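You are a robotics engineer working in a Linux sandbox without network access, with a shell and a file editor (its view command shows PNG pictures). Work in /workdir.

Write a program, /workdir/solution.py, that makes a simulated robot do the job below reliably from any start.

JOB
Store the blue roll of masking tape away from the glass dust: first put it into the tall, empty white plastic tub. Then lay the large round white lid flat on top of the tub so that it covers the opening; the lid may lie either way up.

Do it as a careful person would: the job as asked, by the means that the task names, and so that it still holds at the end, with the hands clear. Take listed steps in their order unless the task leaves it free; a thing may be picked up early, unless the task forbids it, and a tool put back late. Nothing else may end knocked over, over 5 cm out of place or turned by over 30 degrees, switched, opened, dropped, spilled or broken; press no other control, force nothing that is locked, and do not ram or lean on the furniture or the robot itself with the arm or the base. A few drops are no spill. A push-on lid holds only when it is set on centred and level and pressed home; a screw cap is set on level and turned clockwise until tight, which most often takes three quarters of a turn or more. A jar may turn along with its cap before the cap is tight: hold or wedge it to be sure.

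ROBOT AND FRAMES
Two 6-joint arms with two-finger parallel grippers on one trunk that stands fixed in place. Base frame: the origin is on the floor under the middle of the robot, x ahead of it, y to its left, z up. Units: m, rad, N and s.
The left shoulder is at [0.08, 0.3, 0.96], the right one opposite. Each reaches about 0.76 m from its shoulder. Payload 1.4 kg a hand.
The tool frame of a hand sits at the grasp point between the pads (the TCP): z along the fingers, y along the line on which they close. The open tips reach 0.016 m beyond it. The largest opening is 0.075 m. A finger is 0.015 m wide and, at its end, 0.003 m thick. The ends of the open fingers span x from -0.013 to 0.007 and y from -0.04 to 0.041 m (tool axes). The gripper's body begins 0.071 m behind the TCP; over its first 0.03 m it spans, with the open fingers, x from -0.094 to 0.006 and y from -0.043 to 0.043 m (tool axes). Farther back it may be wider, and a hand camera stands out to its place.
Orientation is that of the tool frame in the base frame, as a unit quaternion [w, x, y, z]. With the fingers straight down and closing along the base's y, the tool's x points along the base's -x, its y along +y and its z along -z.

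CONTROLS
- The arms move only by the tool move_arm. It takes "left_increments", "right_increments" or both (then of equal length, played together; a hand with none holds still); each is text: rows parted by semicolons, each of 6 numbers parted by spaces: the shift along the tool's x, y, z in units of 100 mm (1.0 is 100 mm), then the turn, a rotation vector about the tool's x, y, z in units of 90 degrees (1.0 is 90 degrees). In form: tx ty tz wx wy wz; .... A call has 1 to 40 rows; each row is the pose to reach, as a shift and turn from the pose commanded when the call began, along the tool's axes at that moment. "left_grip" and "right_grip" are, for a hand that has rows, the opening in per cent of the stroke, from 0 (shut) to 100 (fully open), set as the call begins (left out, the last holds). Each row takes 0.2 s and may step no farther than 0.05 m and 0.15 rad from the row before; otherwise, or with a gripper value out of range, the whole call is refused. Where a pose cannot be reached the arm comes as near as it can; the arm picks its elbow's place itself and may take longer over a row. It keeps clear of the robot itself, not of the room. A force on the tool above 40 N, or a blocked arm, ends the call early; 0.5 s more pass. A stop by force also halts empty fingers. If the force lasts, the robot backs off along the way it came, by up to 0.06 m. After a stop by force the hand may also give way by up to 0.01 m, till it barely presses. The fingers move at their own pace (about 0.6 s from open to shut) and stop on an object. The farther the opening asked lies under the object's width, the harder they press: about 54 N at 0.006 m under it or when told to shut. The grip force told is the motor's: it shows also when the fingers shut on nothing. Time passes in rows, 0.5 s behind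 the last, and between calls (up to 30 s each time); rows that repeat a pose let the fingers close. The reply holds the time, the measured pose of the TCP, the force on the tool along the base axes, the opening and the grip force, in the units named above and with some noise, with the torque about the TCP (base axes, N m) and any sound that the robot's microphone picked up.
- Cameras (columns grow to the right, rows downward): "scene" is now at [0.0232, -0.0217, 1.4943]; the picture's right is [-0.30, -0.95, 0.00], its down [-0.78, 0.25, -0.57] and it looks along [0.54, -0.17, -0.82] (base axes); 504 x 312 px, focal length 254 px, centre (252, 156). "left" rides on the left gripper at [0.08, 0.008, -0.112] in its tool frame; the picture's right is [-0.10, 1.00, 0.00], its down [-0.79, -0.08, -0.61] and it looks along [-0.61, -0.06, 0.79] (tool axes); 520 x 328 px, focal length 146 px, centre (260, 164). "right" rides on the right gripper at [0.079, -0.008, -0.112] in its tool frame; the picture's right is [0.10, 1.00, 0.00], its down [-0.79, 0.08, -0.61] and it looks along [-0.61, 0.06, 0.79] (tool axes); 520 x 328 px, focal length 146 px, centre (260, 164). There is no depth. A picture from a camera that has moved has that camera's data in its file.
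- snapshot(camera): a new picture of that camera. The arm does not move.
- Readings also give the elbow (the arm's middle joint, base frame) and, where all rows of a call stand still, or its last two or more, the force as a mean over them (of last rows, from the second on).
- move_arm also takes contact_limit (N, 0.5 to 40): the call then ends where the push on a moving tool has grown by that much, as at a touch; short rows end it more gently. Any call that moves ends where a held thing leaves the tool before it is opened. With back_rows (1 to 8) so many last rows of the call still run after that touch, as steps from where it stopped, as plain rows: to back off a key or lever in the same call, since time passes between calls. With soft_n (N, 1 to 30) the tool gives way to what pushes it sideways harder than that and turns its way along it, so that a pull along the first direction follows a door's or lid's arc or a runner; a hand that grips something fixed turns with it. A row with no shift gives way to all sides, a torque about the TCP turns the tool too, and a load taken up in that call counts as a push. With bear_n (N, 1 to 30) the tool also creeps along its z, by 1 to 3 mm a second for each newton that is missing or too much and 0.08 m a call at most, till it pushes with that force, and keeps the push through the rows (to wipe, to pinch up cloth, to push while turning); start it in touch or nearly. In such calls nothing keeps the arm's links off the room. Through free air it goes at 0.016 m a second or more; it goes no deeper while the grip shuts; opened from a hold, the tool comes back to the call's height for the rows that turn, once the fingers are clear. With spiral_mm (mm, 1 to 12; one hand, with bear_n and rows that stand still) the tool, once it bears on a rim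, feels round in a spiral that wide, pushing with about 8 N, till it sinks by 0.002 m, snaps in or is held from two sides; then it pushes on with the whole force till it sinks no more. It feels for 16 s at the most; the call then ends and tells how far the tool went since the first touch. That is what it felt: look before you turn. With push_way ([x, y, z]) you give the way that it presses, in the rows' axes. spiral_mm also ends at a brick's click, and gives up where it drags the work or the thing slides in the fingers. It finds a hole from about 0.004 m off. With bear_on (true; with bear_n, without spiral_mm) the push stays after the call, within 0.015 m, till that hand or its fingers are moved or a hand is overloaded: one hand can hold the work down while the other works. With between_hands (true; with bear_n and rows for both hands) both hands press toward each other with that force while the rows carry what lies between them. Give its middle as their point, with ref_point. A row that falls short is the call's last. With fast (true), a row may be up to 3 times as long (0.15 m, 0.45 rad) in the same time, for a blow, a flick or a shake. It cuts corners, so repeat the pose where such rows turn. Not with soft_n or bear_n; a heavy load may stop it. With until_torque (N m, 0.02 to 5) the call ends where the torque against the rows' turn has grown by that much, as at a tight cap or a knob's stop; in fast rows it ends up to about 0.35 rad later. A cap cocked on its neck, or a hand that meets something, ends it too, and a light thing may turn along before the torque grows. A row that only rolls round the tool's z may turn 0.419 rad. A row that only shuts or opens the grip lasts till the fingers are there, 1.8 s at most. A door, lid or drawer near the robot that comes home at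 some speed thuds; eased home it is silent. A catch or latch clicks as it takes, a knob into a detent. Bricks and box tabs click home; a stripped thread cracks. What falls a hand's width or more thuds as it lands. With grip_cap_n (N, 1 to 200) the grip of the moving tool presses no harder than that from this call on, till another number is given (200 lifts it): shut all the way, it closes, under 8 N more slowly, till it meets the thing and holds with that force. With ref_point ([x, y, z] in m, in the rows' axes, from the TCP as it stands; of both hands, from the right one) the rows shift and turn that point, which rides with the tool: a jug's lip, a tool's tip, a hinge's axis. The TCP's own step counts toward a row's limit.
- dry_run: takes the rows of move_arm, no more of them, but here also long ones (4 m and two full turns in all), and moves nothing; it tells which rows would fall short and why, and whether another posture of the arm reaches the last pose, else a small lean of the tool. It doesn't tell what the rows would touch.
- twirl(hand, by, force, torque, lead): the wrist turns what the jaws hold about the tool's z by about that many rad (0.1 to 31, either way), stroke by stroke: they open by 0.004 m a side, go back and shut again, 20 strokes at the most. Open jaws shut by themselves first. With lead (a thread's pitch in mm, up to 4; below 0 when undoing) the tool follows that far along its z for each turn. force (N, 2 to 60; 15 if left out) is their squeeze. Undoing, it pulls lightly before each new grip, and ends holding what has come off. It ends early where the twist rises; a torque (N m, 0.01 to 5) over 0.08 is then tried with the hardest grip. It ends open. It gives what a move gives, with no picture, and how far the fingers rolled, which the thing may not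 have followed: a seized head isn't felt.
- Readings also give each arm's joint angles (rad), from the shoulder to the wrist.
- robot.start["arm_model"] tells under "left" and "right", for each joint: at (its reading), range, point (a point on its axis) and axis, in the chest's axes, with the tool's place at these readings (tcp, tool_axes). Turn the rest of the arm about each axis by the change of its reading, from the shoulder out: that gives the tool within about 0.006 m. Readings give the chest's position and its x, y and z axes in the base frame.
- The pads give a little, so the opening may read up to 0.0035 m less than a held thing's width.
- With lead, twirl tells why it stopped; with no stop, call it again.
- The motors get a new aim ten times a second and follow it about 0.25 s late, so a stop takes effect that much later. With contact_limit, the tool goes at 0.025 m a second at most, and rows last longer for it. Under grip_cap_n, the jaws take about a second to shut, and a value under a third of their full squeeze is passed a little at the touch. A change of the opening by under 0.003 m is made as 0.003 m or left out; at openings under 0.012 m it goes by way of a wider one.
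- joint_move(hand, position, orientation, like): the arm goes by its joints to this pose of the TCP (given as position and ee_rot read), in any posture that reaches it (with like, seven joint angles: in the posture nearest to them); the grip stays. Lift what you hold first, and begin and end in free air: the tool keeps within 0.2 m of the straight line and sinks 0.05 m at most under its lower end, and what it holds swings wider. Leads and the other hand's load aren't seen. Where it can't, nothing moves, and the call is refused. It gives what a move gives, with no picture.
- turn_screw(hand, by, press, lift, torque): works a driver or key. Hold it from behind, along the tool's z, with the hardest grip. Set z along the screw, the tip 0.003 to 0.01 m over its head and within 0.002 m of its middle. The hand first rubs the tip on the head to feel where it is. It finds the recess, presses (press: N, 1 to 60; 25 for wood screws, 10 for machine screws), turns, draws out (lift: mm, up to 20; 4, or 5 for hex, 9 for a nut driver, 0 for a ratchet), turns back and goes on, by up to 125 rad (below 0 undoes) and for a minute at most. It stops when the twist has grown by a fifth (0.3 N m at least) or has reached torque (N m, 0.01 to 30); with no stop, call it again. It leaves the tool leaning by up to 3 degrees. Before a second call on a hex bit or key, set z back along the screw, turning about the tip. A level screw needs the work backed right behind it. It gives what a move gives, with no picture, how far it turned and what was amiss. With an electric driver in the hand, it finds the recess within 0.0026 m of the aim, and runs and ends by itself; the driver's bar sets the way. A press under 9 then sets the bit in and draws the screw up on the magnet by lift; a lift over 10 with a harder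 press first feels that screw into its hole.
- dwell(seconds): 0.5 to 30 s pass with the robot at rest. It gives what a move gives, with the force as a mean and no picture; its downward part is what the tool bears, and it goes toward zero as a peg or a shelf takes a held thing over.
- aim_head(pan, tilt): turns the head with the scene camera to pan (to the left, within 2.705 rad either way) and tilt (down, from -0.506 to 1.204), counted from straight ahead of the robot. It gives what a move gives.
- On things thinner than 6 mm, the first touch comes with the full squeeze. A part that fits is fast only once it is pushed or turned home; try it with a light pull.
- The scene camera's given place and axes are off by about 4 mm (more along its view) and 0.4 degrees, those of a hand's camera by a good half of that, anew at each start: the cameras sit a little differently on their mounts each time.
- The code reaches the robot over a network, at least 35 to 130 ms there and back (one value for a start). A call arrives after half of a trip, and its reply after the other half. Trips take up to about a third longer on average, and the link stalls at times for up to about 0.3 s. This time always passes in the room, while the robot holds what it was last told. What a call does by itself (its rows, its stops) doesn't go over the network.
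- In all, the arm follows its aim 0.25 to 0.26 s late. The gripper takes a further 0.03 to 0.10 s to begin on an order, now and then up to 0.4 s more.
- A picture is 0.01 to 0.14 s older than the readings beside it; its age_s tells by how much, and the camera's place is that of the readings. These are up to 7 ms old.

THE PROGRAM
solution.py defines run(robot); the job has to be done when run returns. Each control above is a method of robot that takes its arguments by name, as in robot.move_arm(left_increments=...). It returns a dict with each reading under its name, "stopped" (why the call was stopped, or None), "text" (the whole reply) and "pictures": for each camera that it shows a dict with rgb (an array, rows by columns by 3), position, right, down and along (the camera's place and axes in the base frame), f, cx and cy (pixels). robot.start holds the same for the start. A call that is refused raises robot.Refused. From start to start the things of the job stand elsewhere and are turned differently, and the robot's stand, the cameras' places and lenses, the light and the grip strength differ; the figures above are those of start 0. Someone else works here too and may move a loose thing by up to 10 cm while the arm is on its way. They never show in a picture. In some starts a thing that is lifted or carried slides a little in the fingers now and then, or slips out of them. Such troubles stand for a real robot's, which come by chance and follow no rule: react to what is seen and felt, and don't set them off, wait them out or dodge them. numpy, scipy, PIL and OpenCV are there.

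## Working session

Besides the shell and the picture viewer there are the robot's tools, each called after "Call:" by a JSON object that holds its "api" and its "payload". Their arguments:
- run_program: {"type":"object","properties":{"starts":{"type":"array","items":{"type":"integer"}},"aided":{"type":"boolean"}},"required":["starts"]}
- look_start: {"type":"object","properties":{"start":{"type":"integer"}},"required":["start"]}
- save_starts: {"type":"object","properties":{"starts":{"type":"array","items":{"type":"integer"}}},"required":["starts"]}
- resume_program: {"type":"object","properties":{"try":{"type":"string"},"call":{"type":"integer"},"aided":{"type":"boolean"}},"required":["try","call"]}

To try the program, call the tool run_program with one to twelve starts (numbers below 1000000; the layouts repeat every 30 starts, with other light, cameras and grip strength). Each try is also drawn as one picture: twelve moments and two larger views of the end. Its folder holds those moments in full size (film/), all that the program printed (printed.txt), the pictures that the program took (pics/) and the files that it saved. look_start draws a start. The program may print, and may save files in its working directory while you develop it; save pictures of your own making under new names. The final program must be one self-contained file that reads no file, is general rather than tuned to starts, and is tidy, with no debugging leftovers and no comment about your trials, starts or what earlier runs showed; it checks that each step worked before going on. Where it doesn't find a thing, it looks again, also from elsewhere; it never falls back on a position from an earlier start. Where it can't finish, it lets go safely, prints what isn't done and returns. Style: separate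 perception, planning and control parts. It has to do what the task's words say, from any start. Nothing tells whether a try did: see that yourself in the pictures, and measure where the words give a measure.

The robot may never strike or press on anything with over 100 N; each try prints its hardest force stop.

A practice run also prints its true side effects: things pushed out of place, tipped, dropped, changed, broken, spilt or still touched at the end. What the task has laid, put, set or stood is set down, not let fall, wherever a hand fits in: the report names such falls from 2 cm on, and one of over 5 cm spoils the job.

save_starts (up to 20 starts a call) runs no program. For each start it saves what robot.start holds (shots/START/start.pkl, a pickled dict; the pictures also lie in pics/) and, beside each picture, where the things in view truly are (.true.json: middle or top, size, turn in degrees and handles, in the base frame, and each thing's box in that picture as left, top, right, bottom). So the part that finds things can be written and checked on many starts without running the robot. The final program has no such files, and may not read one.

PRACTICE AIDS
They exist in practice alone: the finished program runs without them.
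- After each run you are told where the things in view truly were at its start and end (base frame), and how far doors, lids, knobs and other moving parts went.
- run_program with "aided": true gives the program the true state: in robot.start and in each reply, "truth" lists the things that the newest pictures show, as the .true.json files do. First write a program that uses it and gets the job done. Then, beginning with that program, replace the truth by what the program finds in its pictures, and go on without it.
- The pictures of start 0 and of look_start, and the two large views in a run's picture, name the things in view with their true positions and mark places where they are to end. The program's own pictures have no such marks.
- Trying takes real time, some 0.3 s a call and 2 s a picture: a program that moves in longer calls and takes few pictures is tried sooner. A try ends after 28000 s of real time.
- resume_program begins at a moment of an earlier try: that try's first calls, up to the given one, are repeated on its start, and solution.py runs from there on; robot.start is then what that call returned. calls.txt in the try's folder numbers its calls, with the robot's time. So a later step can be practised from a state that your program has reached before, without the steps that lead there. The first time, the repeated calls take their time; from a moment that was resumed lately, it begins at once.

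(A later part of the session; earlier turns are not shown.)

View /workdir/pics/m.png

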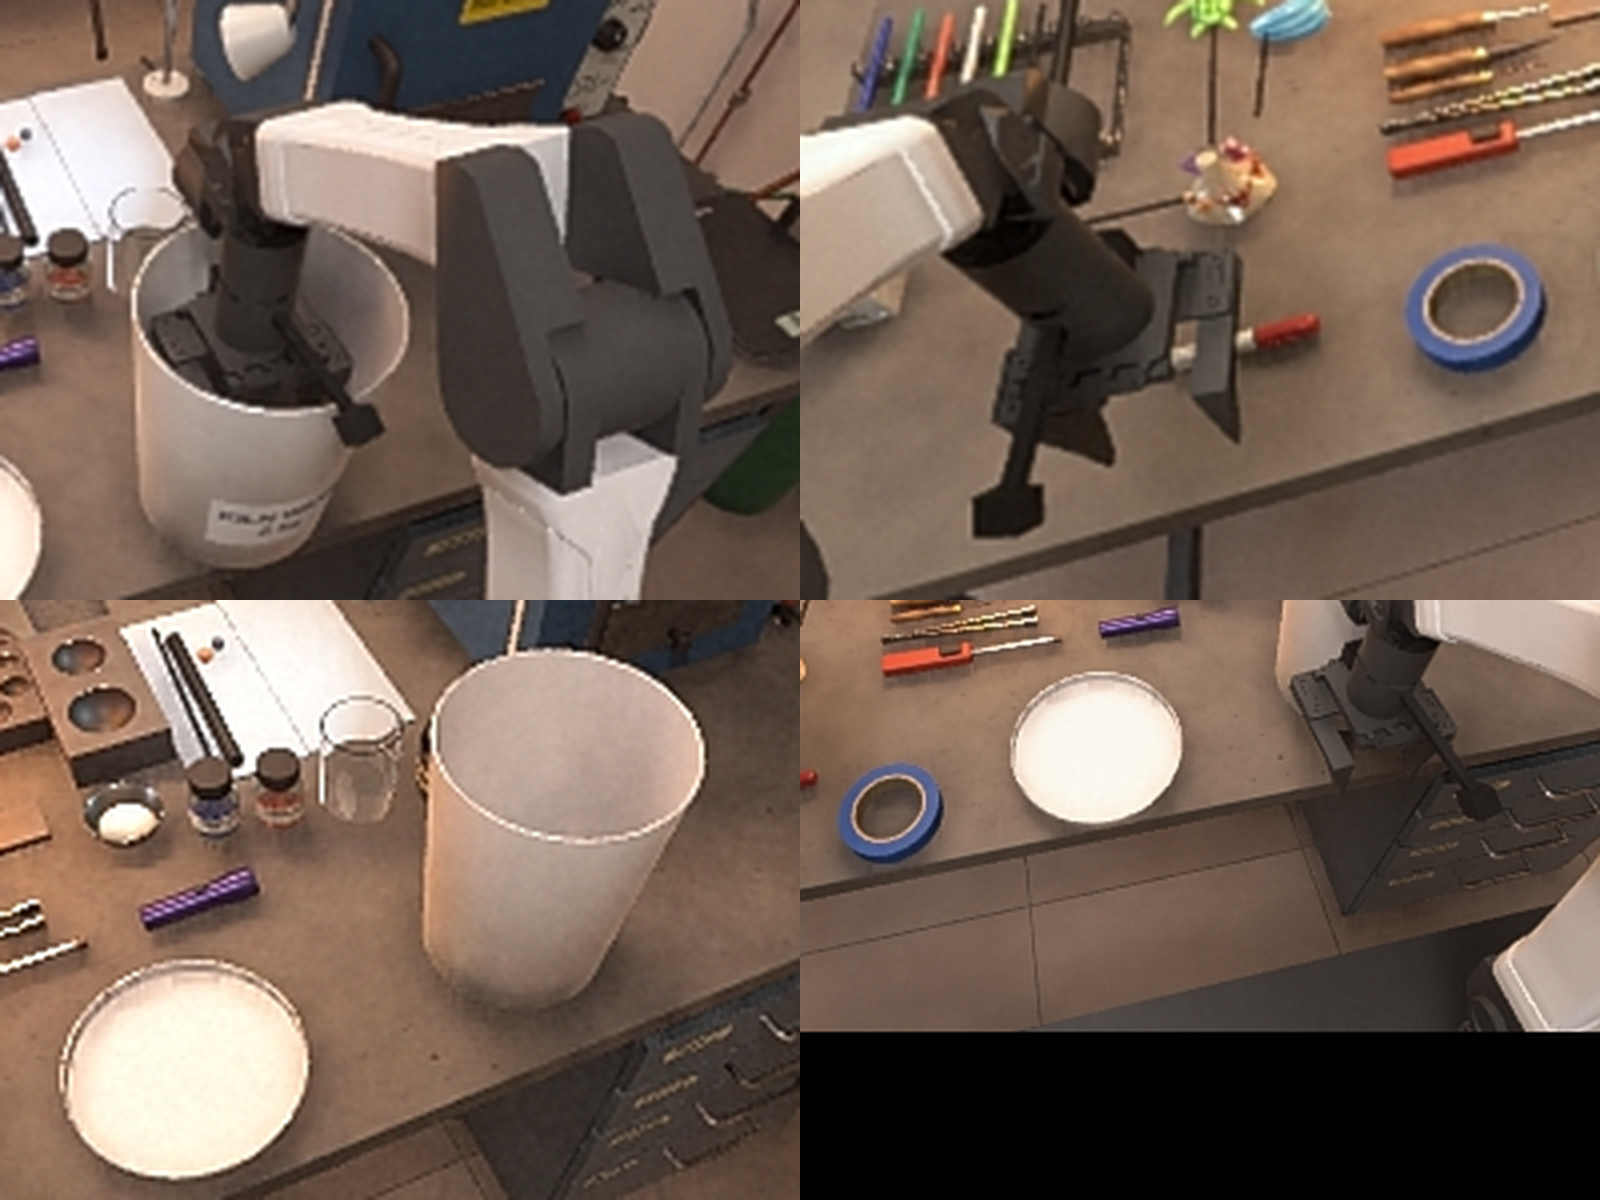

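View /workdir/pics/m2.png

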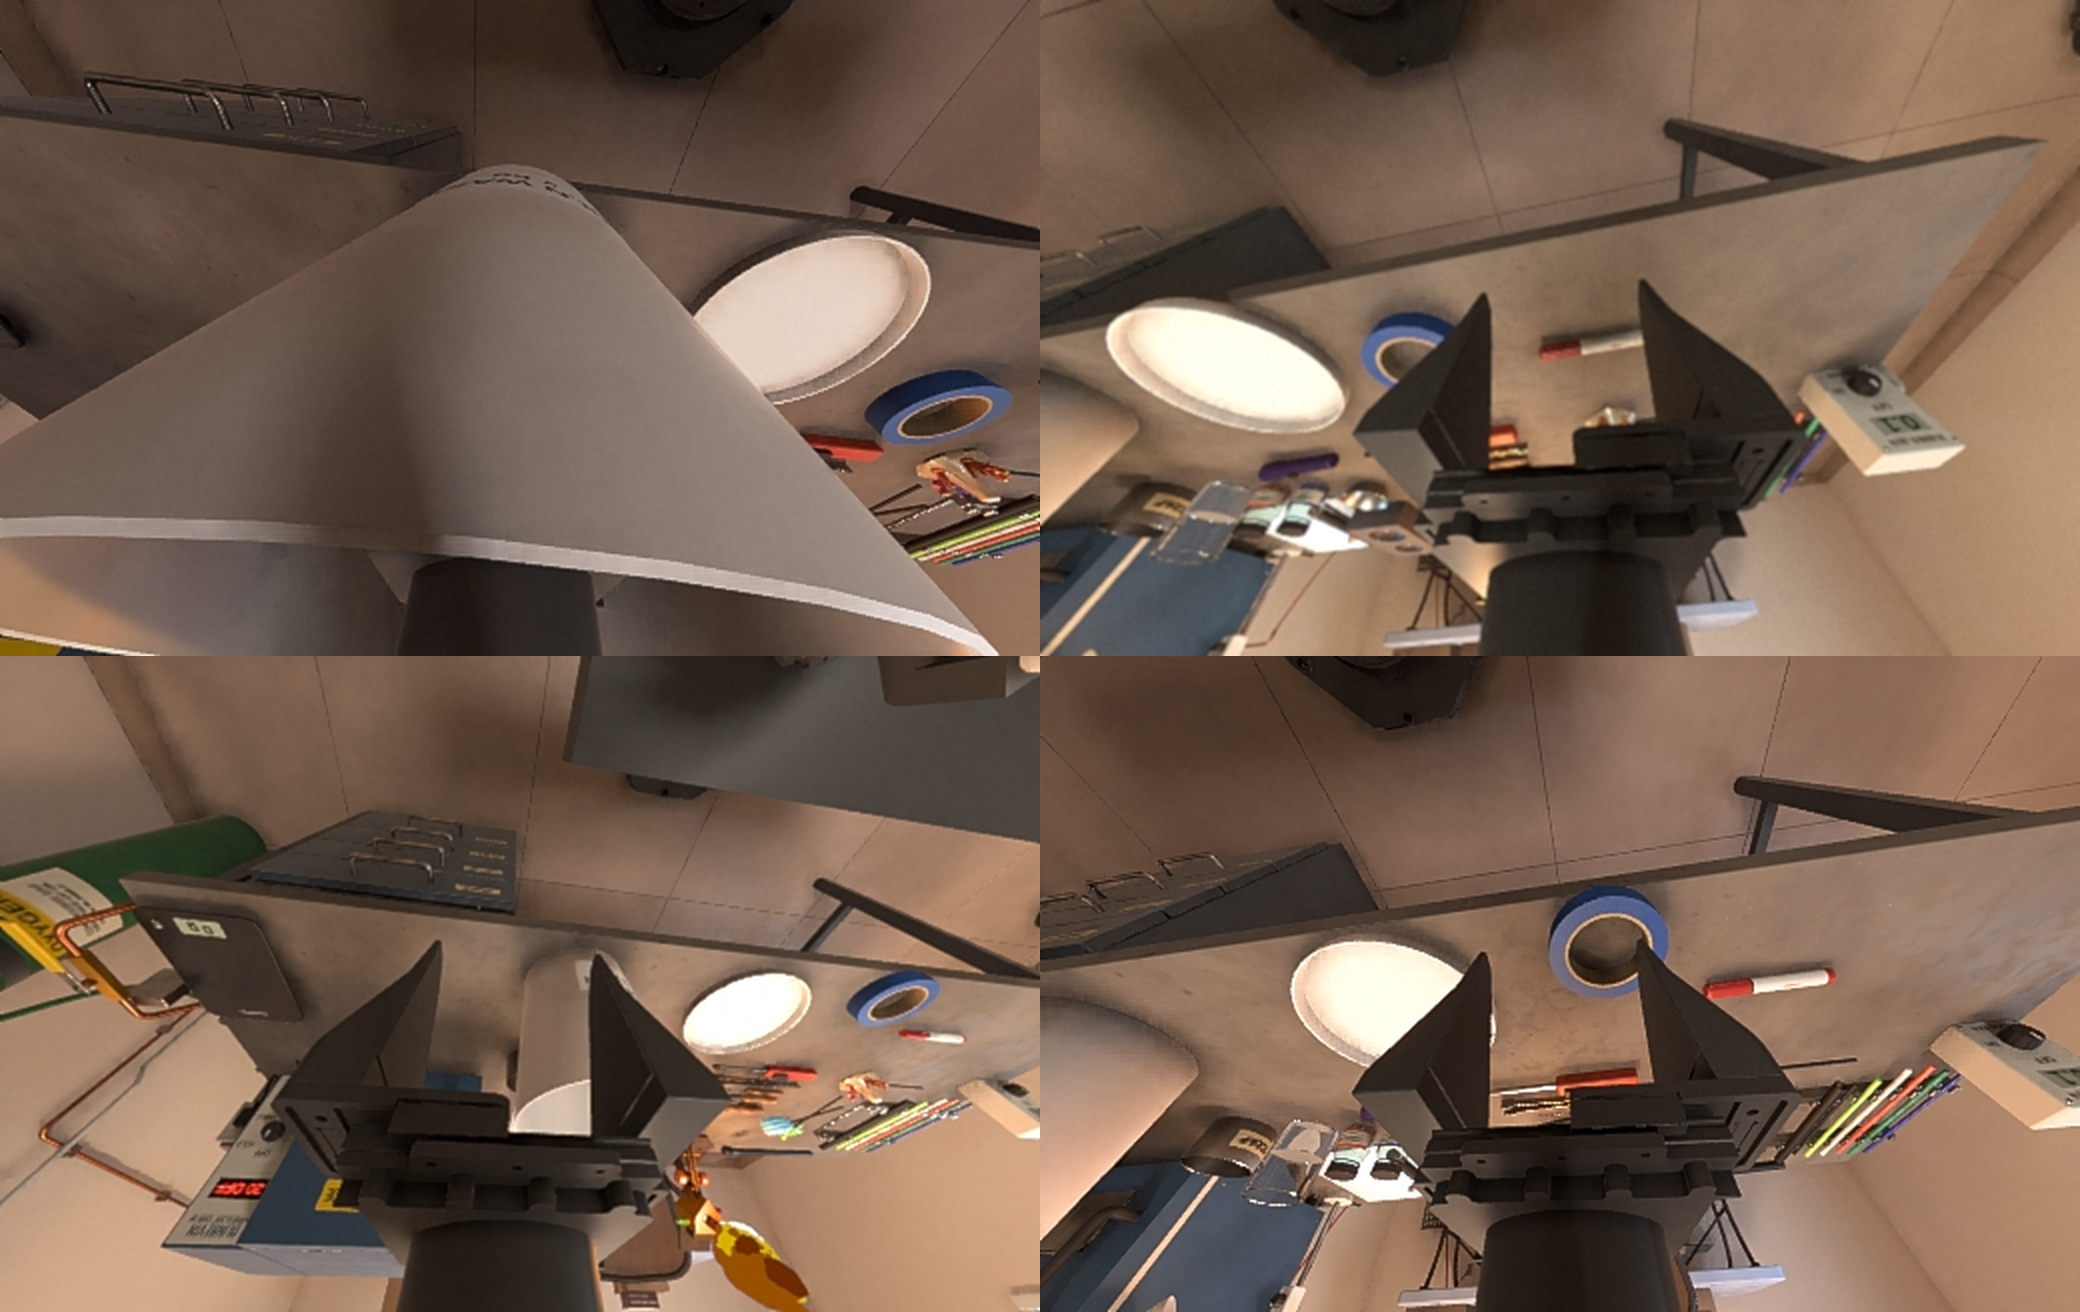

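```bash
mkdir -p /workdir/dev; cd /workdir/dev; cat > kin.py <<'E'
import numpy as np
from scipy.spatial.transform import Rotation as Rot
def rotv(v): return Rot.from_rotvec(np.asarray(v,float)).as_matrix()
def logr(R): return Rot.from_matrix(R).as_rotvec()
def quat2mat(q): return Rot.from_quat([q[1],q[2],q[3],q[0]]).as_matrix()
def axrot(a,t):
    x,y,z=a; c,s=np.cos(t),np.sin(t); C=1-c
    return np.array([[c+x*x*C,x*y*C-z*s,x*z*C+y*s],[y*x*C+z*s,c+y*y*C,y*z*C-x*s],[z*x*C-y*s,z*y*C+x*s,c+z*z*C]])
IDX=[0,1,3,4,5,6]
class Kin:
    def __init__(s,start,hand):
        m=start['arm_model'][hand]
        o=np.array(start['chest position']); A=np.array(start['chest axes']).T
        s.q0=np.array(m['at'])[IDX]; s.lim=np.array(m['range'])[IDX]
        s.pt=np.array(m['point'])[IDX]@A.T+o
        ax=np.array(m['axis'])[IDX]@A.T; s.ax=ax/np.linalg.norm(ax,axis=1)[:,None]
        s.p0=A@np.array(m['tcp'])+o
        U,_,V=np.linalg.svd(A@np.array(m['tool_axes']).T); s.R0=U@V
    def fk(s,q,full=False):
        R=np.eye(3); t=np.zeros(3); P=[];Ax=[]
        for i in range(6):
            P.append(R@s.pt[i]+t); Ax.append(R@s.ax[i])
            Ri=axrot(s.ax[i],q[i]-s.q0[i])
            t=R@(s.pt[i]-Ri@s.pt[i])+t; R=R@Ri
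        p=R@s.p0+t; Rt=R@s.R0
        return (p,Rt,np.array(P),np.array(Ax)) if full else (p,Rt)
    def ik(s,p,R,q,n=40,margin=0.0):
        q=np.array(q,float)
        for _ in range(n):
            pp,RR,P,Ax=s.fk(q,True)
            e=np.r_[p-pp,0.2*logr(R@RR.T)]
            if np.linalg.norm(e)<1e-4: break
            J=np.vstack([np.cross(Ax,pp-P).T,0.2*Ax.T])
            dq=J.T@np.linalg.solve(J@J.T+1e-4*np.eye(6),e)
            dq*=min(1,0.4/np.abs(dq).max())
            q=np.clip(q+dq,s.lim[:,0]+margin,s.lim[:,1]-margin)
        pp,RR=s.fk(q)
        return q,np.linalg.norm(p-pp),np.linalg.norm(logr(R@RR.T))
DOWN=np.array([[-1.,0,0],[0,1,0],[0,0,-1]])
E
cat > t1.py <<'E'
import pickle,numpy as np
from kin import *
np.set_printoptions(precision=3,suppress=True,linewidth=200)
s=pickle.load(open('../shots/0/start.pkl','rb'))
K=Kin(s,'right')
for i in [4,6,11]:
    s2=pickle.load(open(f'../shots/{i}/start.pkl','rb'))
    p,R=K.fk(np.array(s2['right_joint angles'])[IDX]); print(p,s2['right_position'],logr(R@quat2mat(s2['right_ee_rot']).T))
p,R,P,A=K.fk(K.q0,True)
print('joints in tool frame',(P-p)@R)
# min outward tilt needed for radial distance r, height z, roll
for roll in [0,90,115]:
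    print('roll',roll)
    for z in [0.755,0.8,0.85,0.9,0.95,1.0,1.05,1.1,1.15]:
        row=[]
        for r in [0.3,0.35,0.4,0.45,0.5,0.55,0.6,0.65,0.7]:
            ok=[]
            for tilt in range(-20,95,5):
                R=rotv([0,-np.radians(tilt),0])@rotv([0,0,np.radians(roll)])@DOWN
                q,ep,er=K.ik(np.array([0.08+r,-0.3,z]),R,K.q0,margin=0.03)
                if ep<1e-3 and er<5e-3: ok.append(tilt)
            row.append(f'{ok[0]:4d}..{ok[-1]:2d}' if ok else '    -   ')
        print(z,*row)
E
time python3 t1.py
```

```text
[ 0.237 -0.463  1.035] [0.2369, -0.4629, 1.0346] [-0.001 -0.    -0.001]
[ 0.293 -0.377  0.885] [0.2925, -0.377, 0.8846] [-0.    -0.002 -0.   ]
[ 0.388 -0.224  0.885] [0.388, -0.2237, 0.8848] [ 0.001  0.002 -0.   ]
joints in tool frame [[ 0.246  0.002 -0.036]
 [ 0.226  0.002 -0.077]
 [ 0.189 -0.    -0.338]
 [-0.044 -0.    -0.24 ]
 [-0.084 -0.    -0.166]
 [-0.044  0.    -0.131]]
roll 0
0.755  -20..55  -20..60  -15..65   -5..75   10..80   20..85   35..90   45..90   60..90
0.8  -20..65  -20..65  -10..70    0..75   10..80   20..90   35..90   45..90   60..90
0.85  -20..65  -15..75  -10..80    0..80   15..85   25..90   35..90   50..90   60..90
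0.9  -20..70  -10..80   -5..85    5..85   15..90   30..90   40..90   50..90   65..90
0.95  -10..80   -5..90    5..90   10..90   20..90   30..90   45..90   55..90   65..90
1.0    0..90    5..90   10..90   20..90   30..90   40..90   50..90   60..90   70..90
1.05   10..90   15..90   20..90   25..90   35..90   45..90   55..90   65..90   75..90
1.1   20..90   25..90   30..90   35..90   40..90   50..90   60..90   70..90   85..90
1.15   30..90   35..90   35..90   45..90   50..90   60..90   70..90   80..90   90..90
roll 90
0.755  -20..50  -20..55  -20..65  -10..70    0..75   10..85   25..90   35..90   55..90
0.8  -20..55  -20..60  -20..65  -10..70    0..80   10..85   25..90   35..90   50..90
0.85  -20..60  -20..70  -15..70   -5..75    5..80   15..90   25..90   40..90   55..90
0.9  -20..65  -15..75  -10..80    0..80    5..85   20..90   30..90   40..90   55..90
0.95  -10..70   -5..85    0..85    5..90   10..90   20..90   35..90   45..90   60..90
1.0    0..80    0..90    5..90   10..90   20..90   30..90   40..90   50..90   65..90
1.05   10..90   10..90   15..90   20..90   25..90   35..90   45..90   55..90   70..90
1.1   20..90   20..90   20..90   25..90   35..90   40..90   50..90   60..90   75..90
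1.15   25..90   30..90   30..90   35..90   40..90   50..90   60..90   70..90   85..90
roll 115
0.755  -20..50  -20..55  -20..60  -15..65   -5..75    5..80   20..90   30..90   50..90
0.8  -20..55  -20..60  -20..65  -15..70   -5..75    5..85   20..90   30..90   50..90
0.85  -20..55  -20..65  -15..70  -10..75    0..80   10..85   20..90   35..90   50..90
0.9  -20..60  -15..70  -10..75   -5..80    5..85   15..90   25..90   35..90   50..90
0.95  -10..65  -10..80   -5..80    0..85   10..90   20..90   30..90   40..90   55..90
1.0   -5..75    0..90    5..90   10..90   15..90   25..90   35..90   45..90   60..90
1.05    5..90   10..90   10..90   15..90   20..90   30..90   40..90   50..90   65..90
1.1   15..90   15..90   20..90   25..90   30..90   35..90   45..90   55..90   70..90
1.15   25..90   25..90   30..90   30..90   35..90   45..90   55..90   65..90   80..90
real	0m20.356s
user	0m20.387s
sys	0m0.096s
```

```bash
cd /workdir/dev; cat > ctl0.py <<'E'
import pickle
np.set_printoptions(precision=4,suppress=True,linewidth=200)
class Bot:
    def __init__(s,robot):
        s.r=robot; s.last=robot.start; s.K={h:Kin(robot.start,h) for h in ('left','right')}; s.log=[]
    def pose(s,h): return np.array(s.last[h+'_position']),quat2mat(s.last[h+'_ee_rot'])
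    def q(s,h): return np.array(s.last[h+'_joint angles'])[IDX]
    def take(s,r,tag=''):
        if 'left_position' in r: s.last=r
        s.log.append((tag,r)); return r
    def rows(s,h,poses):
        p0,R0=s.pose(h)
        return '; '.join(' '.join('%.5f'%v for v in np.r_[R0.T@(p-p0)*10,logr(R0.T@R)/(np.pi/2)]) for p,R in poses)
    def line(s,h,p,R,step=0.03,astep=0.12):
        p0,R0=s.pose(h); w=logr(R0.T@R); p=np.asarray(p,float)
        n=int(max(1,np.ceil(np.linalg.norm(p-p0)/step),np.ceil(np.linalg.norm(w)/astep)))
        return [(p0+(p-p0)*t,R0@rotv(w*t)) for t in np.arange(1,n+1)/n]
    def go(s,h,p,R,step=0.03,grip=None,tag='',**kw):
        P=s.line(h,p,R,step)
        while P:
            a={h+'_increments':s.rows(h,P[:40])}; P=P[40:]
            if grip is not None: a[h+'_grip']=grip
            r=s.take(s.r.move_arm(**a,**kw),tag)
            if r['stopped']: break
        pm,Rm=s.pose(h)
        print(tag,h,'t',r['t'],'err',(pm-p)*1000,np.degrees(logr(Rm@R.T)),'F',r[h+'_ft_force'],'w',r[h+'_width'],'stop',r['stopped'],list(r.get('pictures',{})))
        return r
    def snap(s,c,tag=''): return s.take(s.r.snapshot(camera=c),tag)['pictures'][c]
    def save(s): pickle.dump(s.log,open('log.pkl','wb'))
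def ori(az,tilt,roll):
    return rotv([0,0,np.radians(az)])@rotv([0,-np.radians(tilt),0])@rotv([0,0,np.radians(roll)])@DOWN
E
cat > e1.py <<'E'
def run(robot):
    b=Bot(robot)
    r=b.go('right',[0.30,-0.40,1.15],ori(-20,50,0)); print(r['text']); print(r.keys())
    r=b.go('right',[0.36,-0.02,1.22],ori(45,85,0))
    r=b.take(robot.aim_head(pan=-0.35,tilt=0.75)); print(r['text']); print(r.keys(),r['pictures'].keys())
    for roll in [0,45,90,-45,-90]:
        b.go('right',[0.36,-0.02,1.22],ori(45,85,roll))
        b.snap('scene','roll%d'%roll)
    r=b.go('right',[0.36,-0.02,1.22],ori(45,85,0),grip=20)
    r=robot.snapshot(camera='scene'); print(r['text'],r.keys()); b.take(r)
    p,R=b.pose('right')
    print(robot.dry_run(right_increments='0 0 1 0 0 0; 0 0 3 0 0 0; 0 0 5 0 0 0'))
    b.save()
E
cat kin.py ctl0.py e1.py > ../solution.py
```

```text
(no output)
```

Call:
{"api": "run_program", "payload": {"starts": [4], "aided": true}}

```text
start 4: the program ran to its end; ended at 23 s after 16 calls; force stops 0; side effects: none; picture: runs/003_start4/film.png
truly, at the start (base frame, m): masking tape middle [0.421, 0.235, 0.752], turned -101.0 degrees; kiln wash tub middle [0.473, -0.338, 0.865], turned -113.0 degrees; kiln wash tub lid middle [0.497, -0.003, 0.749], turned -169.0 degrees; marker pen middle [0.5, 0.42, 0.749], turned -90.0 degrees
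truly, at the end (base frame, m): masking tape middle [0.421, 0.235, 0.752], turned -101.0 degrees; kiln wash tub middle [0.473, -0.338, 0.865], turned -113.0 degrees; kiln wash tub lid middle [0.497, -0.003, 0.749], turned -169.0 degrees; marker pen middle [0.5, 0.42, 0.749], turned -90.0 degrees
, 1.578, -0.005]
left_elbow: [0.102, 0.3001, 1.223]
right_position: [0.362, -0.0221, 1.2144]
right_ee_rot: [0.62, -0.28, 0.689, 0.251]
right_ft_force: [-1.6, -1.8, -2.9]
right_torque: [-0.02, 0.12, -0.06]
right_width: 0.075
right_gripper_force: 0.0
right_joint angles: [0.728, -0.328, 0.0, 1.843, 0.161, 1.527, -0.007]
right_elbow: [0.011, -0.3432, 1.2101]
chest position: [0.0, -0.0001, 0.9602]
chest axes: [[1.0, 0.0, 0.0], [0.0, 1.0, 0.0], [0.0, 0.0, 1.0]]
head pan, tilt: [-0.353, 0.749]
dict_keys(['stopped', 'text', 't', 'left_position', 'left_ee_rot', 'left_ft_force', 'left_torque', 'left_width', 'left_gripper_force', 'left_joint angles', 'left_elbow', 'right_position', 'right_ee_rot', 'right_ft_force', 'right_torque', 'right_width', 'right_gripper_force', 'right_joint angles', 'right_elbow', 'chest position', 'chest axes', 'head pan, tilt', 'truth', 'pictures']) dict_keys([])
 right t 7.8 err [ 0.9  0.7 -0.9] [ 0.0103 -0.0775  0.2917] F [-2.5, -2.2, -4.2] w 0.075 stop None []
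 right t 9.9 err [0.4 2.5 5.2] [ 0.7427 -0.4196  0.4291] F [-0.6, 0.4, -1.1] w 0.075 stop None []
 right t 12.1 err [-0.3 -0.3 -0.7] [-0.1893  0.1916 -0.2148] F [-0.1, -1.2, -0.8] w 0.075 stop None []
 right t 16.8 err [-0.8 -0.4  1.8] [-0.3488 -0.8155  0.1785] F [1.0, 0.9, 2.2] w 0.075 stop None []
 right t 19.0 err [ 1.7  1.3 -2. ] [-0.2581  0.2278 -0.0329] F [0.3, 0.6, -1.0] w 0.075 stop None []
 right t 22.5 err [-1.2 -2.1 -0.1] [ 0.8037  0.0681 -0.249 ] F [-0.4, -1.9, -2.0] w 0.0147 stop None []
taken dict_keys(['stopped', 'text', 'taken', 'truth', 'pictures'])
{'stopped': None, 'text': 'right hand would fall short: row 2, 3 (row 2: the arm is stretched; short by 0.034 m and 0.0 rad; no clear posture reaches the last pose from here)', 'right hand would fall short': 'row 2, 3 (row 2: the arm is stretched; short by 0.034 m and 0.0 rad; no clear posture reaches the last pose from here)', 'truth': [{'name': 'masking tape', 'centre': [0.421, 0.235, 0.752], 'size': [0.112, 0.112, 0.025], 'yaw': -101.0, 'tilt': 0, 'foot_top_z': [0.74, 0.765]}, {'name': 'kiln wash tub', 'centre': [0.473, -0.338, 0.865], 'size': [0.2, 0.195, 0.25], 'yaw': -113.0, 'tilt': 0, 'foot_top_z': [0.74, 0.99]}, {'name': 'kiln wash tub lid', 'centre': [0.497, -0.003, 0.749], 'size': [0.212, 0.212, 0.018], 'yaw': -169.0, 'tilt': 0, 'foot_top_z': [0.74, 0.758]}, {'name': 'marker pen', 'centre': [0.5, 0.42, 0.749], 'size': [0.135, 0.02, 0.018], 'yaw': -90.0, 'tilt': 0, 'foot_top_z': [0.74, 0.758]}], 'pictures': {}}
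```

```bash
cd /workdir; ls -R runs/003_start4; cat runs/003_start4/calls.txt; head -30 runs/003_start4/printed.txt; python3 -c "
from PIL import Image
import glob
fs=sorted(glob.glob('runs/003_start4/pics/*scene.png'))
print(fs)
W=Image.new('RGB',(1008*2,624*3))
for i,f in enumerate(fs[-6:]):
    W.paste(Image.open(f).resize((1008,624),Image.LANCZOS),((i%2)*1008,(i//2)*624))
W.save('pics/m.png')
"
```

```text
runs/003_start4:
calls.txt
film
film.png
log.pkl
pics
printed.txt
solution.py

runs/003_start4/film:
00_0s.png
01_6s.png
02_6s.png
03_8s.png
04_10s.png
05_12s.png
06_12s.png
07_17s.png
08_19s.png
09_23s.png
10_23s.png
11_23s.png

runs/003_start4/pics:
000_left.json
000_left.png
000_right.json
000_right.png
000_scene.json
000_scene.png
006_scene.json
006_scene.png
008_scene.json
008_scene.png
010_scene.json
010_scene.png
012_scene.json
012_scene.png
014_scene.json
014_scene.png
016_scene.json
016_scene.png
1 2.3 s move_arm
2 5.7 s move_arm
3 6.9 s aim_head
4 7.8 s move_arm
5 7.9 s snapshot
6 9.9 s move_arm
7 10.0 s snapshot
8 12.1 s move_arm
9 12.2 s snapshot
10 16.8 s move_arm
11 16.9 s snapshot
12 19.0 s move_arm
13 19.1 s snapshot
14 22.5 s move_arm
15 22.6 s snapshot
16 22.8 s dry_run
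 right t 2.3 err [-1.2 -0.2 -0.1] [0.1461 0.3835 0.2067] F [0.9, -2.8, 4.3] w 0.075 stop None []
t: 2.3
left_position: [0.3067, 0.3001, 1.033]
left_ee_rot: [0.003, 0.005, 1.0, 0.003]
left_ft_force: [0.3, -0.6, 0.4]
left_torque: [0.01, 0.0, -0.01]
left_width: 0.075
left_gripper_force: 0.0
left_joint angles: [0.005, 0.084, 0.0, 1.525, 1.527, 1.578, -0.005]
left_elbow: [0.102, 0.3001, 1.223]
right_position: [0.2988, -0.4002, 1.1499]
right_ee_rot: [0.413, 0.156, 0.894, -0.072]
right_ft_force: [0.9, -2.8, 4.3]
right_torque: [-0.01, 0.08, 0.07]
right_width: 0.075
right_gripper_force: 0.0
right_joint angles: [-0.428, -0.48, 0.0, 1.679, 1.079, 1.51, -0.054]
right_elbow: [-0.0329, -0.258, 1.194]
right joints allow a turn about the tool's z of: [2.269, -2.094]
chest position: [0.0, -0.0001, 0.9602]
chest axes: [[1.0, 0.0, 0.0], [0.0, 1.0, 0.0], [0.0, 0.0, 1.0]]
head pan, tilt: [-0.227, 0.902]
dict_keys(['stopped', 'text', 't', 'left_position', 'left_ee_rot', 'left_ft_force', 'left_torque', 'left_width', 'left_gripper_force', 'left_joint angles', 'left_elbow', 'right_position', 'right_ee_rot', 'right_ft_force', 'right_torque', 'right_width', 'right_gripper_force', 'right_joint angles', 'right_elbow', "right joints allow a turn about the tool's z of", 'chest position', 'chest axes', 'head pan, tilt', 'truth', 'pictures'])
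 right t 5.7 err [ 2.  -2.1 -5.6] [-0.776   0.625  -1.0156] F [-1.5, -2.9, -4.2] w 0.075 stop None []
t: 6.9
left_position: [0.3067, 0.3001, 1.033]
left_ee_rot: [0.003, 0.005, 1.0, 0.003]
left_ft_force: [0.7, -0.4, 0.8]
left_torque: [-0.02, -0.03, 0.03]
left_width: 0.075
['runs/003_start4/pics/000_scene.png', 'runs/003_start4/pics/006_scene.png', 'runs/003_start4/pics/008_scene.png', 'runs/003_start4/pics/010_scene.png', 'runs/003_start4/pics/012_scene.png', 'runs/003_start4/pics/014_scene.png', 'runs/003_start4/pics/016_scene.png']
```

View /workdir/pics/m.png

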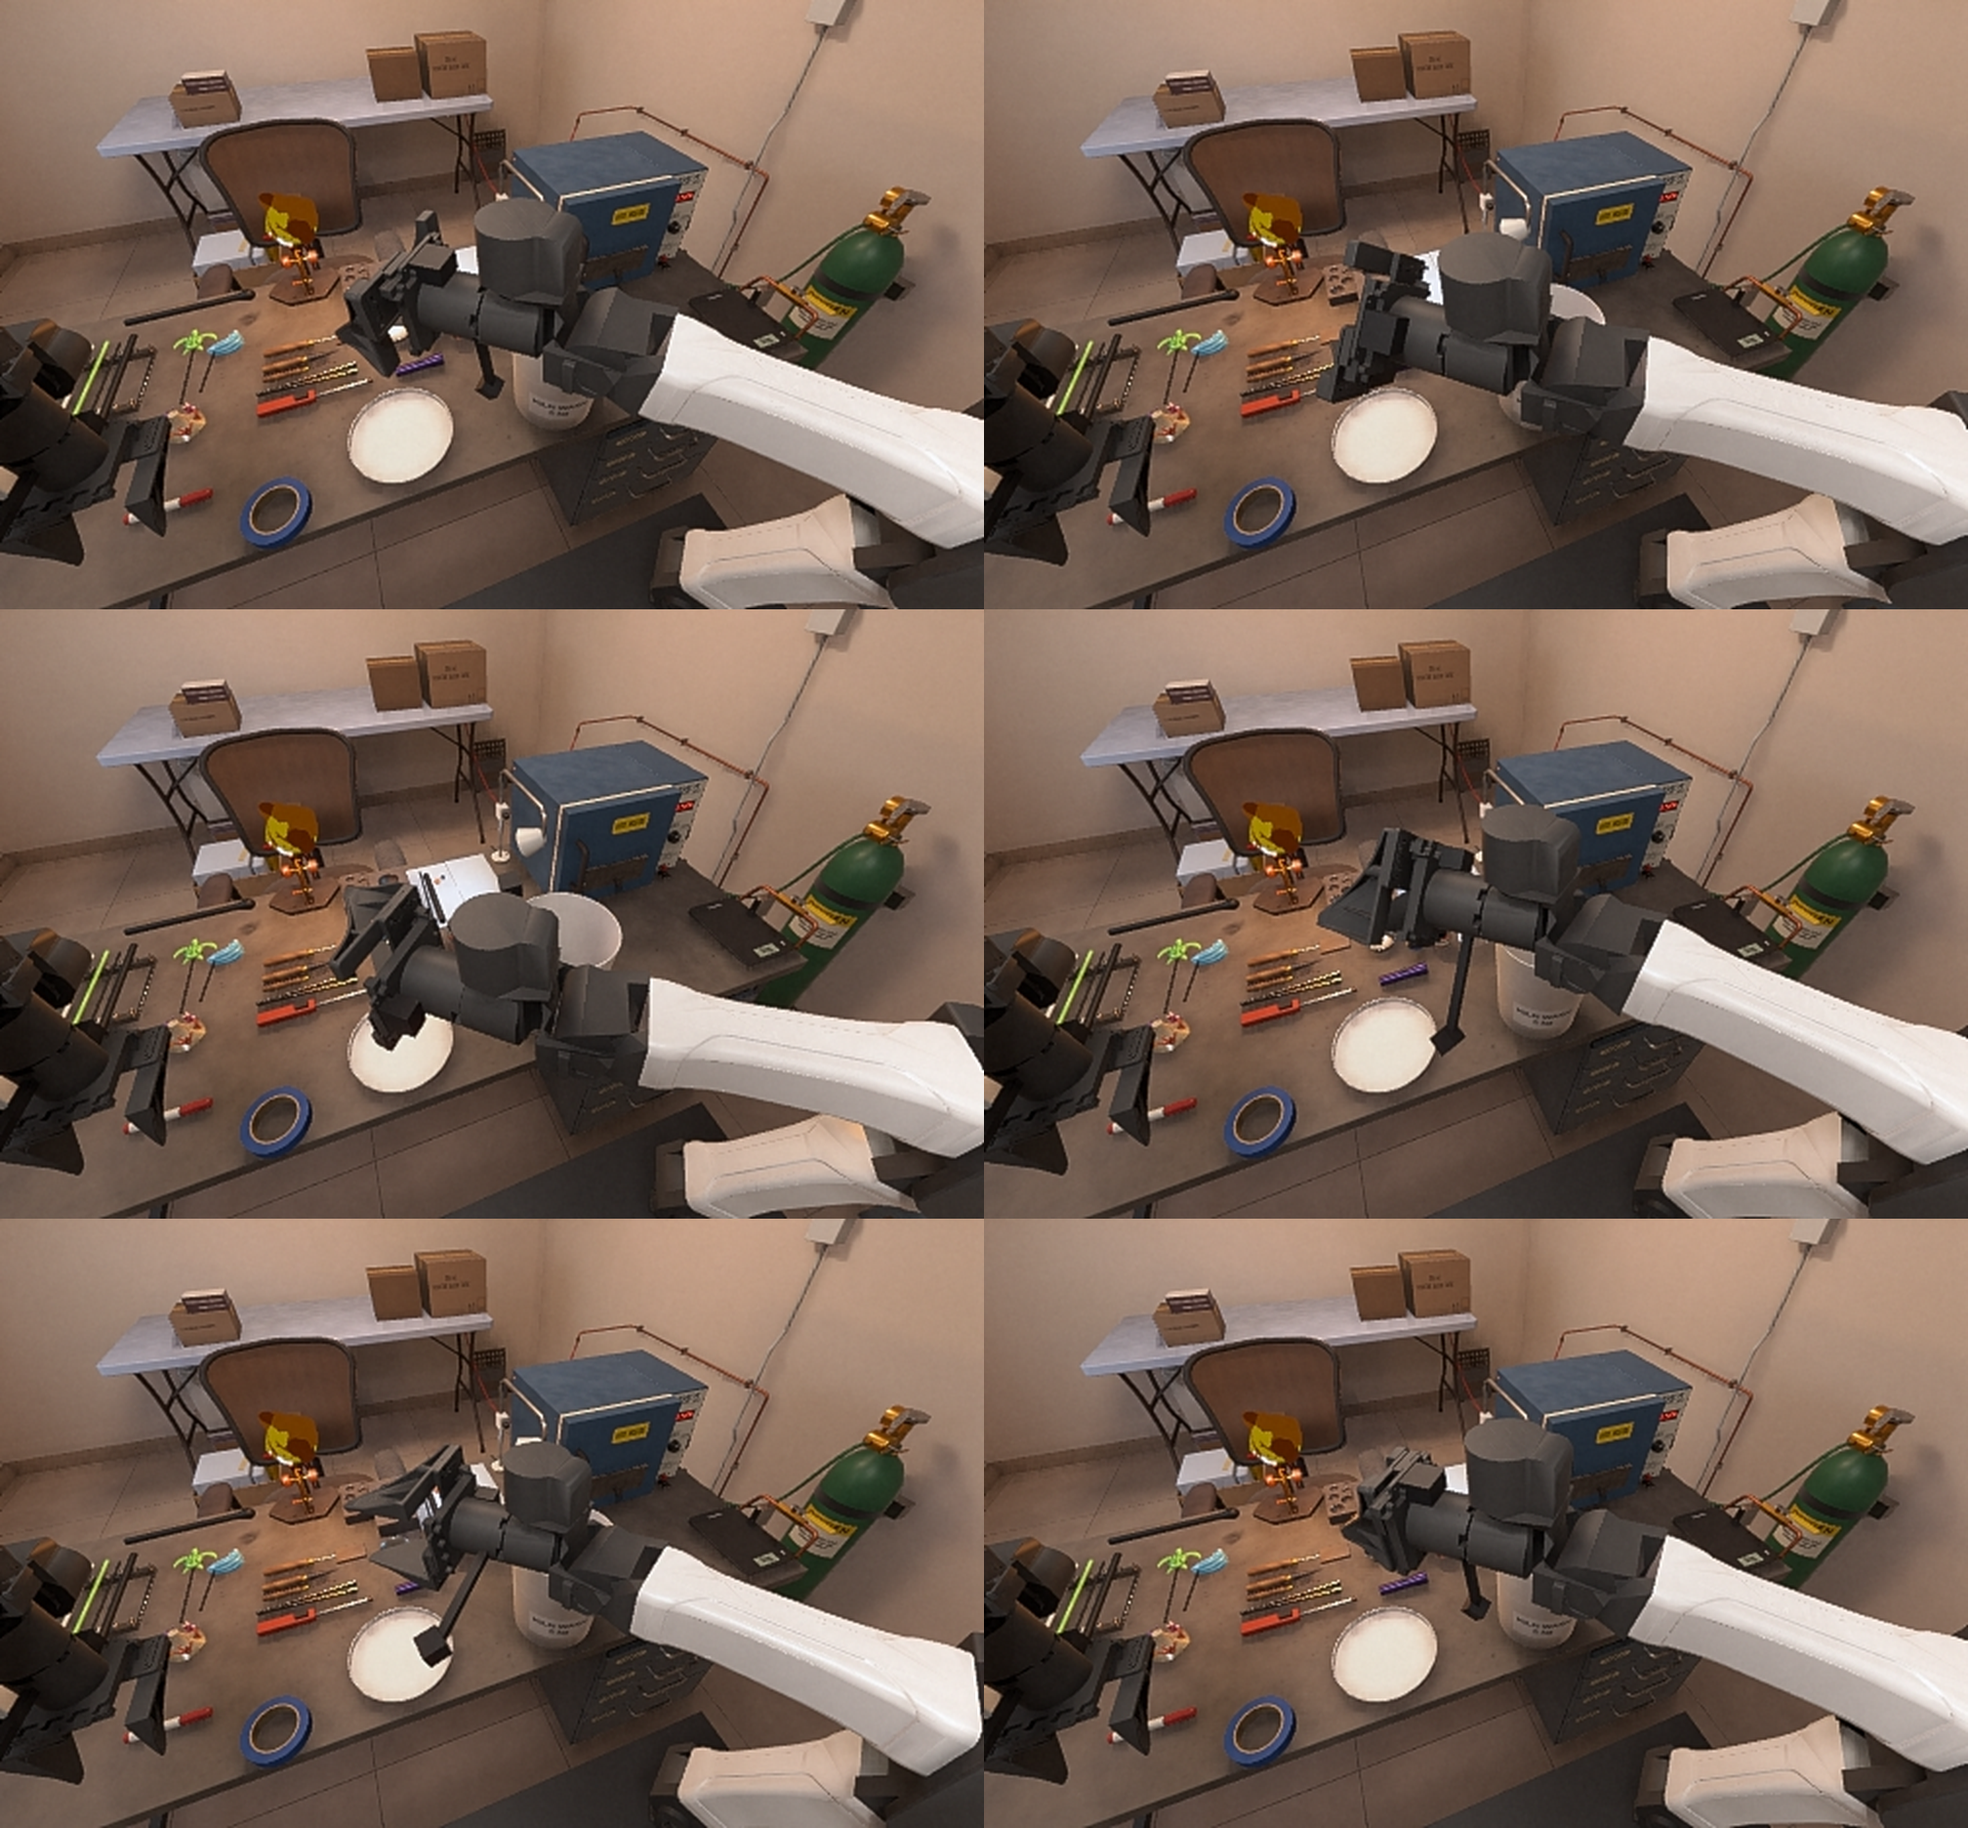

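```bash
cd /workdir/dev; cat > t2.py <<'E'
import pickle,numpy as np,cv2
from kin import *
log=pickle.load(open('../runs/003_start4/log.pkl','rb'))
def proj(pic,P):
    d=P-pic['position']; z=d@pic['along']
    return np.stack([pic['cx']+pic['f']*(d@pic['right'])/z,pic['cy']+pic['f']*(d@pic['down'])/z],-1)
out=[]
last=None
for tag,r in log:
    if 'left_position' in r: last=r
    if 'scene' in r['pictures'] and tag in('roll-45','roll45','roll-90','roll0'):
        pic=r['pictures']['scene']; p=np.array(last['right_position']); R=quat2mat(last['right_ee_rot'])
        print(tag,'cam in tool',R.T@(pic['position']-p))
        S=2800
        a,z=np.meshgrid(np.arange(-0.16,0.14,1/S),np.arange(-0.28,0.04,1/S))
        if tag in('roll-45','roll-90'): T=np.stack([a,0*a,z],-1)
        else: T=np.stack([0*a-0.044,a,z],-1)
        uv=proj(pic,T@R.T+p).astype(np.float32)-0.5
        im=cv2.remap(pic['rgb'],uv[...,0],uv[...,1],cv2.INTER_CUBIC)
        im=(255*(im/255.)**0.6).astype(np.uint8)
        for v in np.arange(-0.16,0.14,0.02):
            x=int((v+0.16)*S); cv2.line(im,(x,0),(x,2000),(0,255,0) if abs(v)<1e-6 else (90,160,90),1); cv2.putText(im,'%d'%round(v*1000),(x+2,12),0,0.45,(255,255,0))
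        for v in np.arange(-0.28,0.04,0.02):
            x=int((v+0.28)*S); cv2.line(im,(0,x),(2000,x),(0,255,0) if abs(v)<1e-6 else (90,160,90),1); cv2.putText(im,'%d'%round(v*1000),(2,x-2),0,0.45,(255,255,0))
        out.append(im)
cv2.imwrite('../pics/m.png',np.vstack([np.hstack(out[:2]),np.hstack(out[2:])])[...,::-1])
E
python3 t2.py
```

```text
roll0 cam in tool [-0.27063621  0.22618398 -0.26204996]
roll45 cam in tool [-0.34889516 -0.02856678 -0.25829142]
roll-45 cam in tool [-0.03603873  0.34905231 -0.25929596]
roll-90 cam in tool [ 0.22510726  0.26955522 -0.26631073]
```

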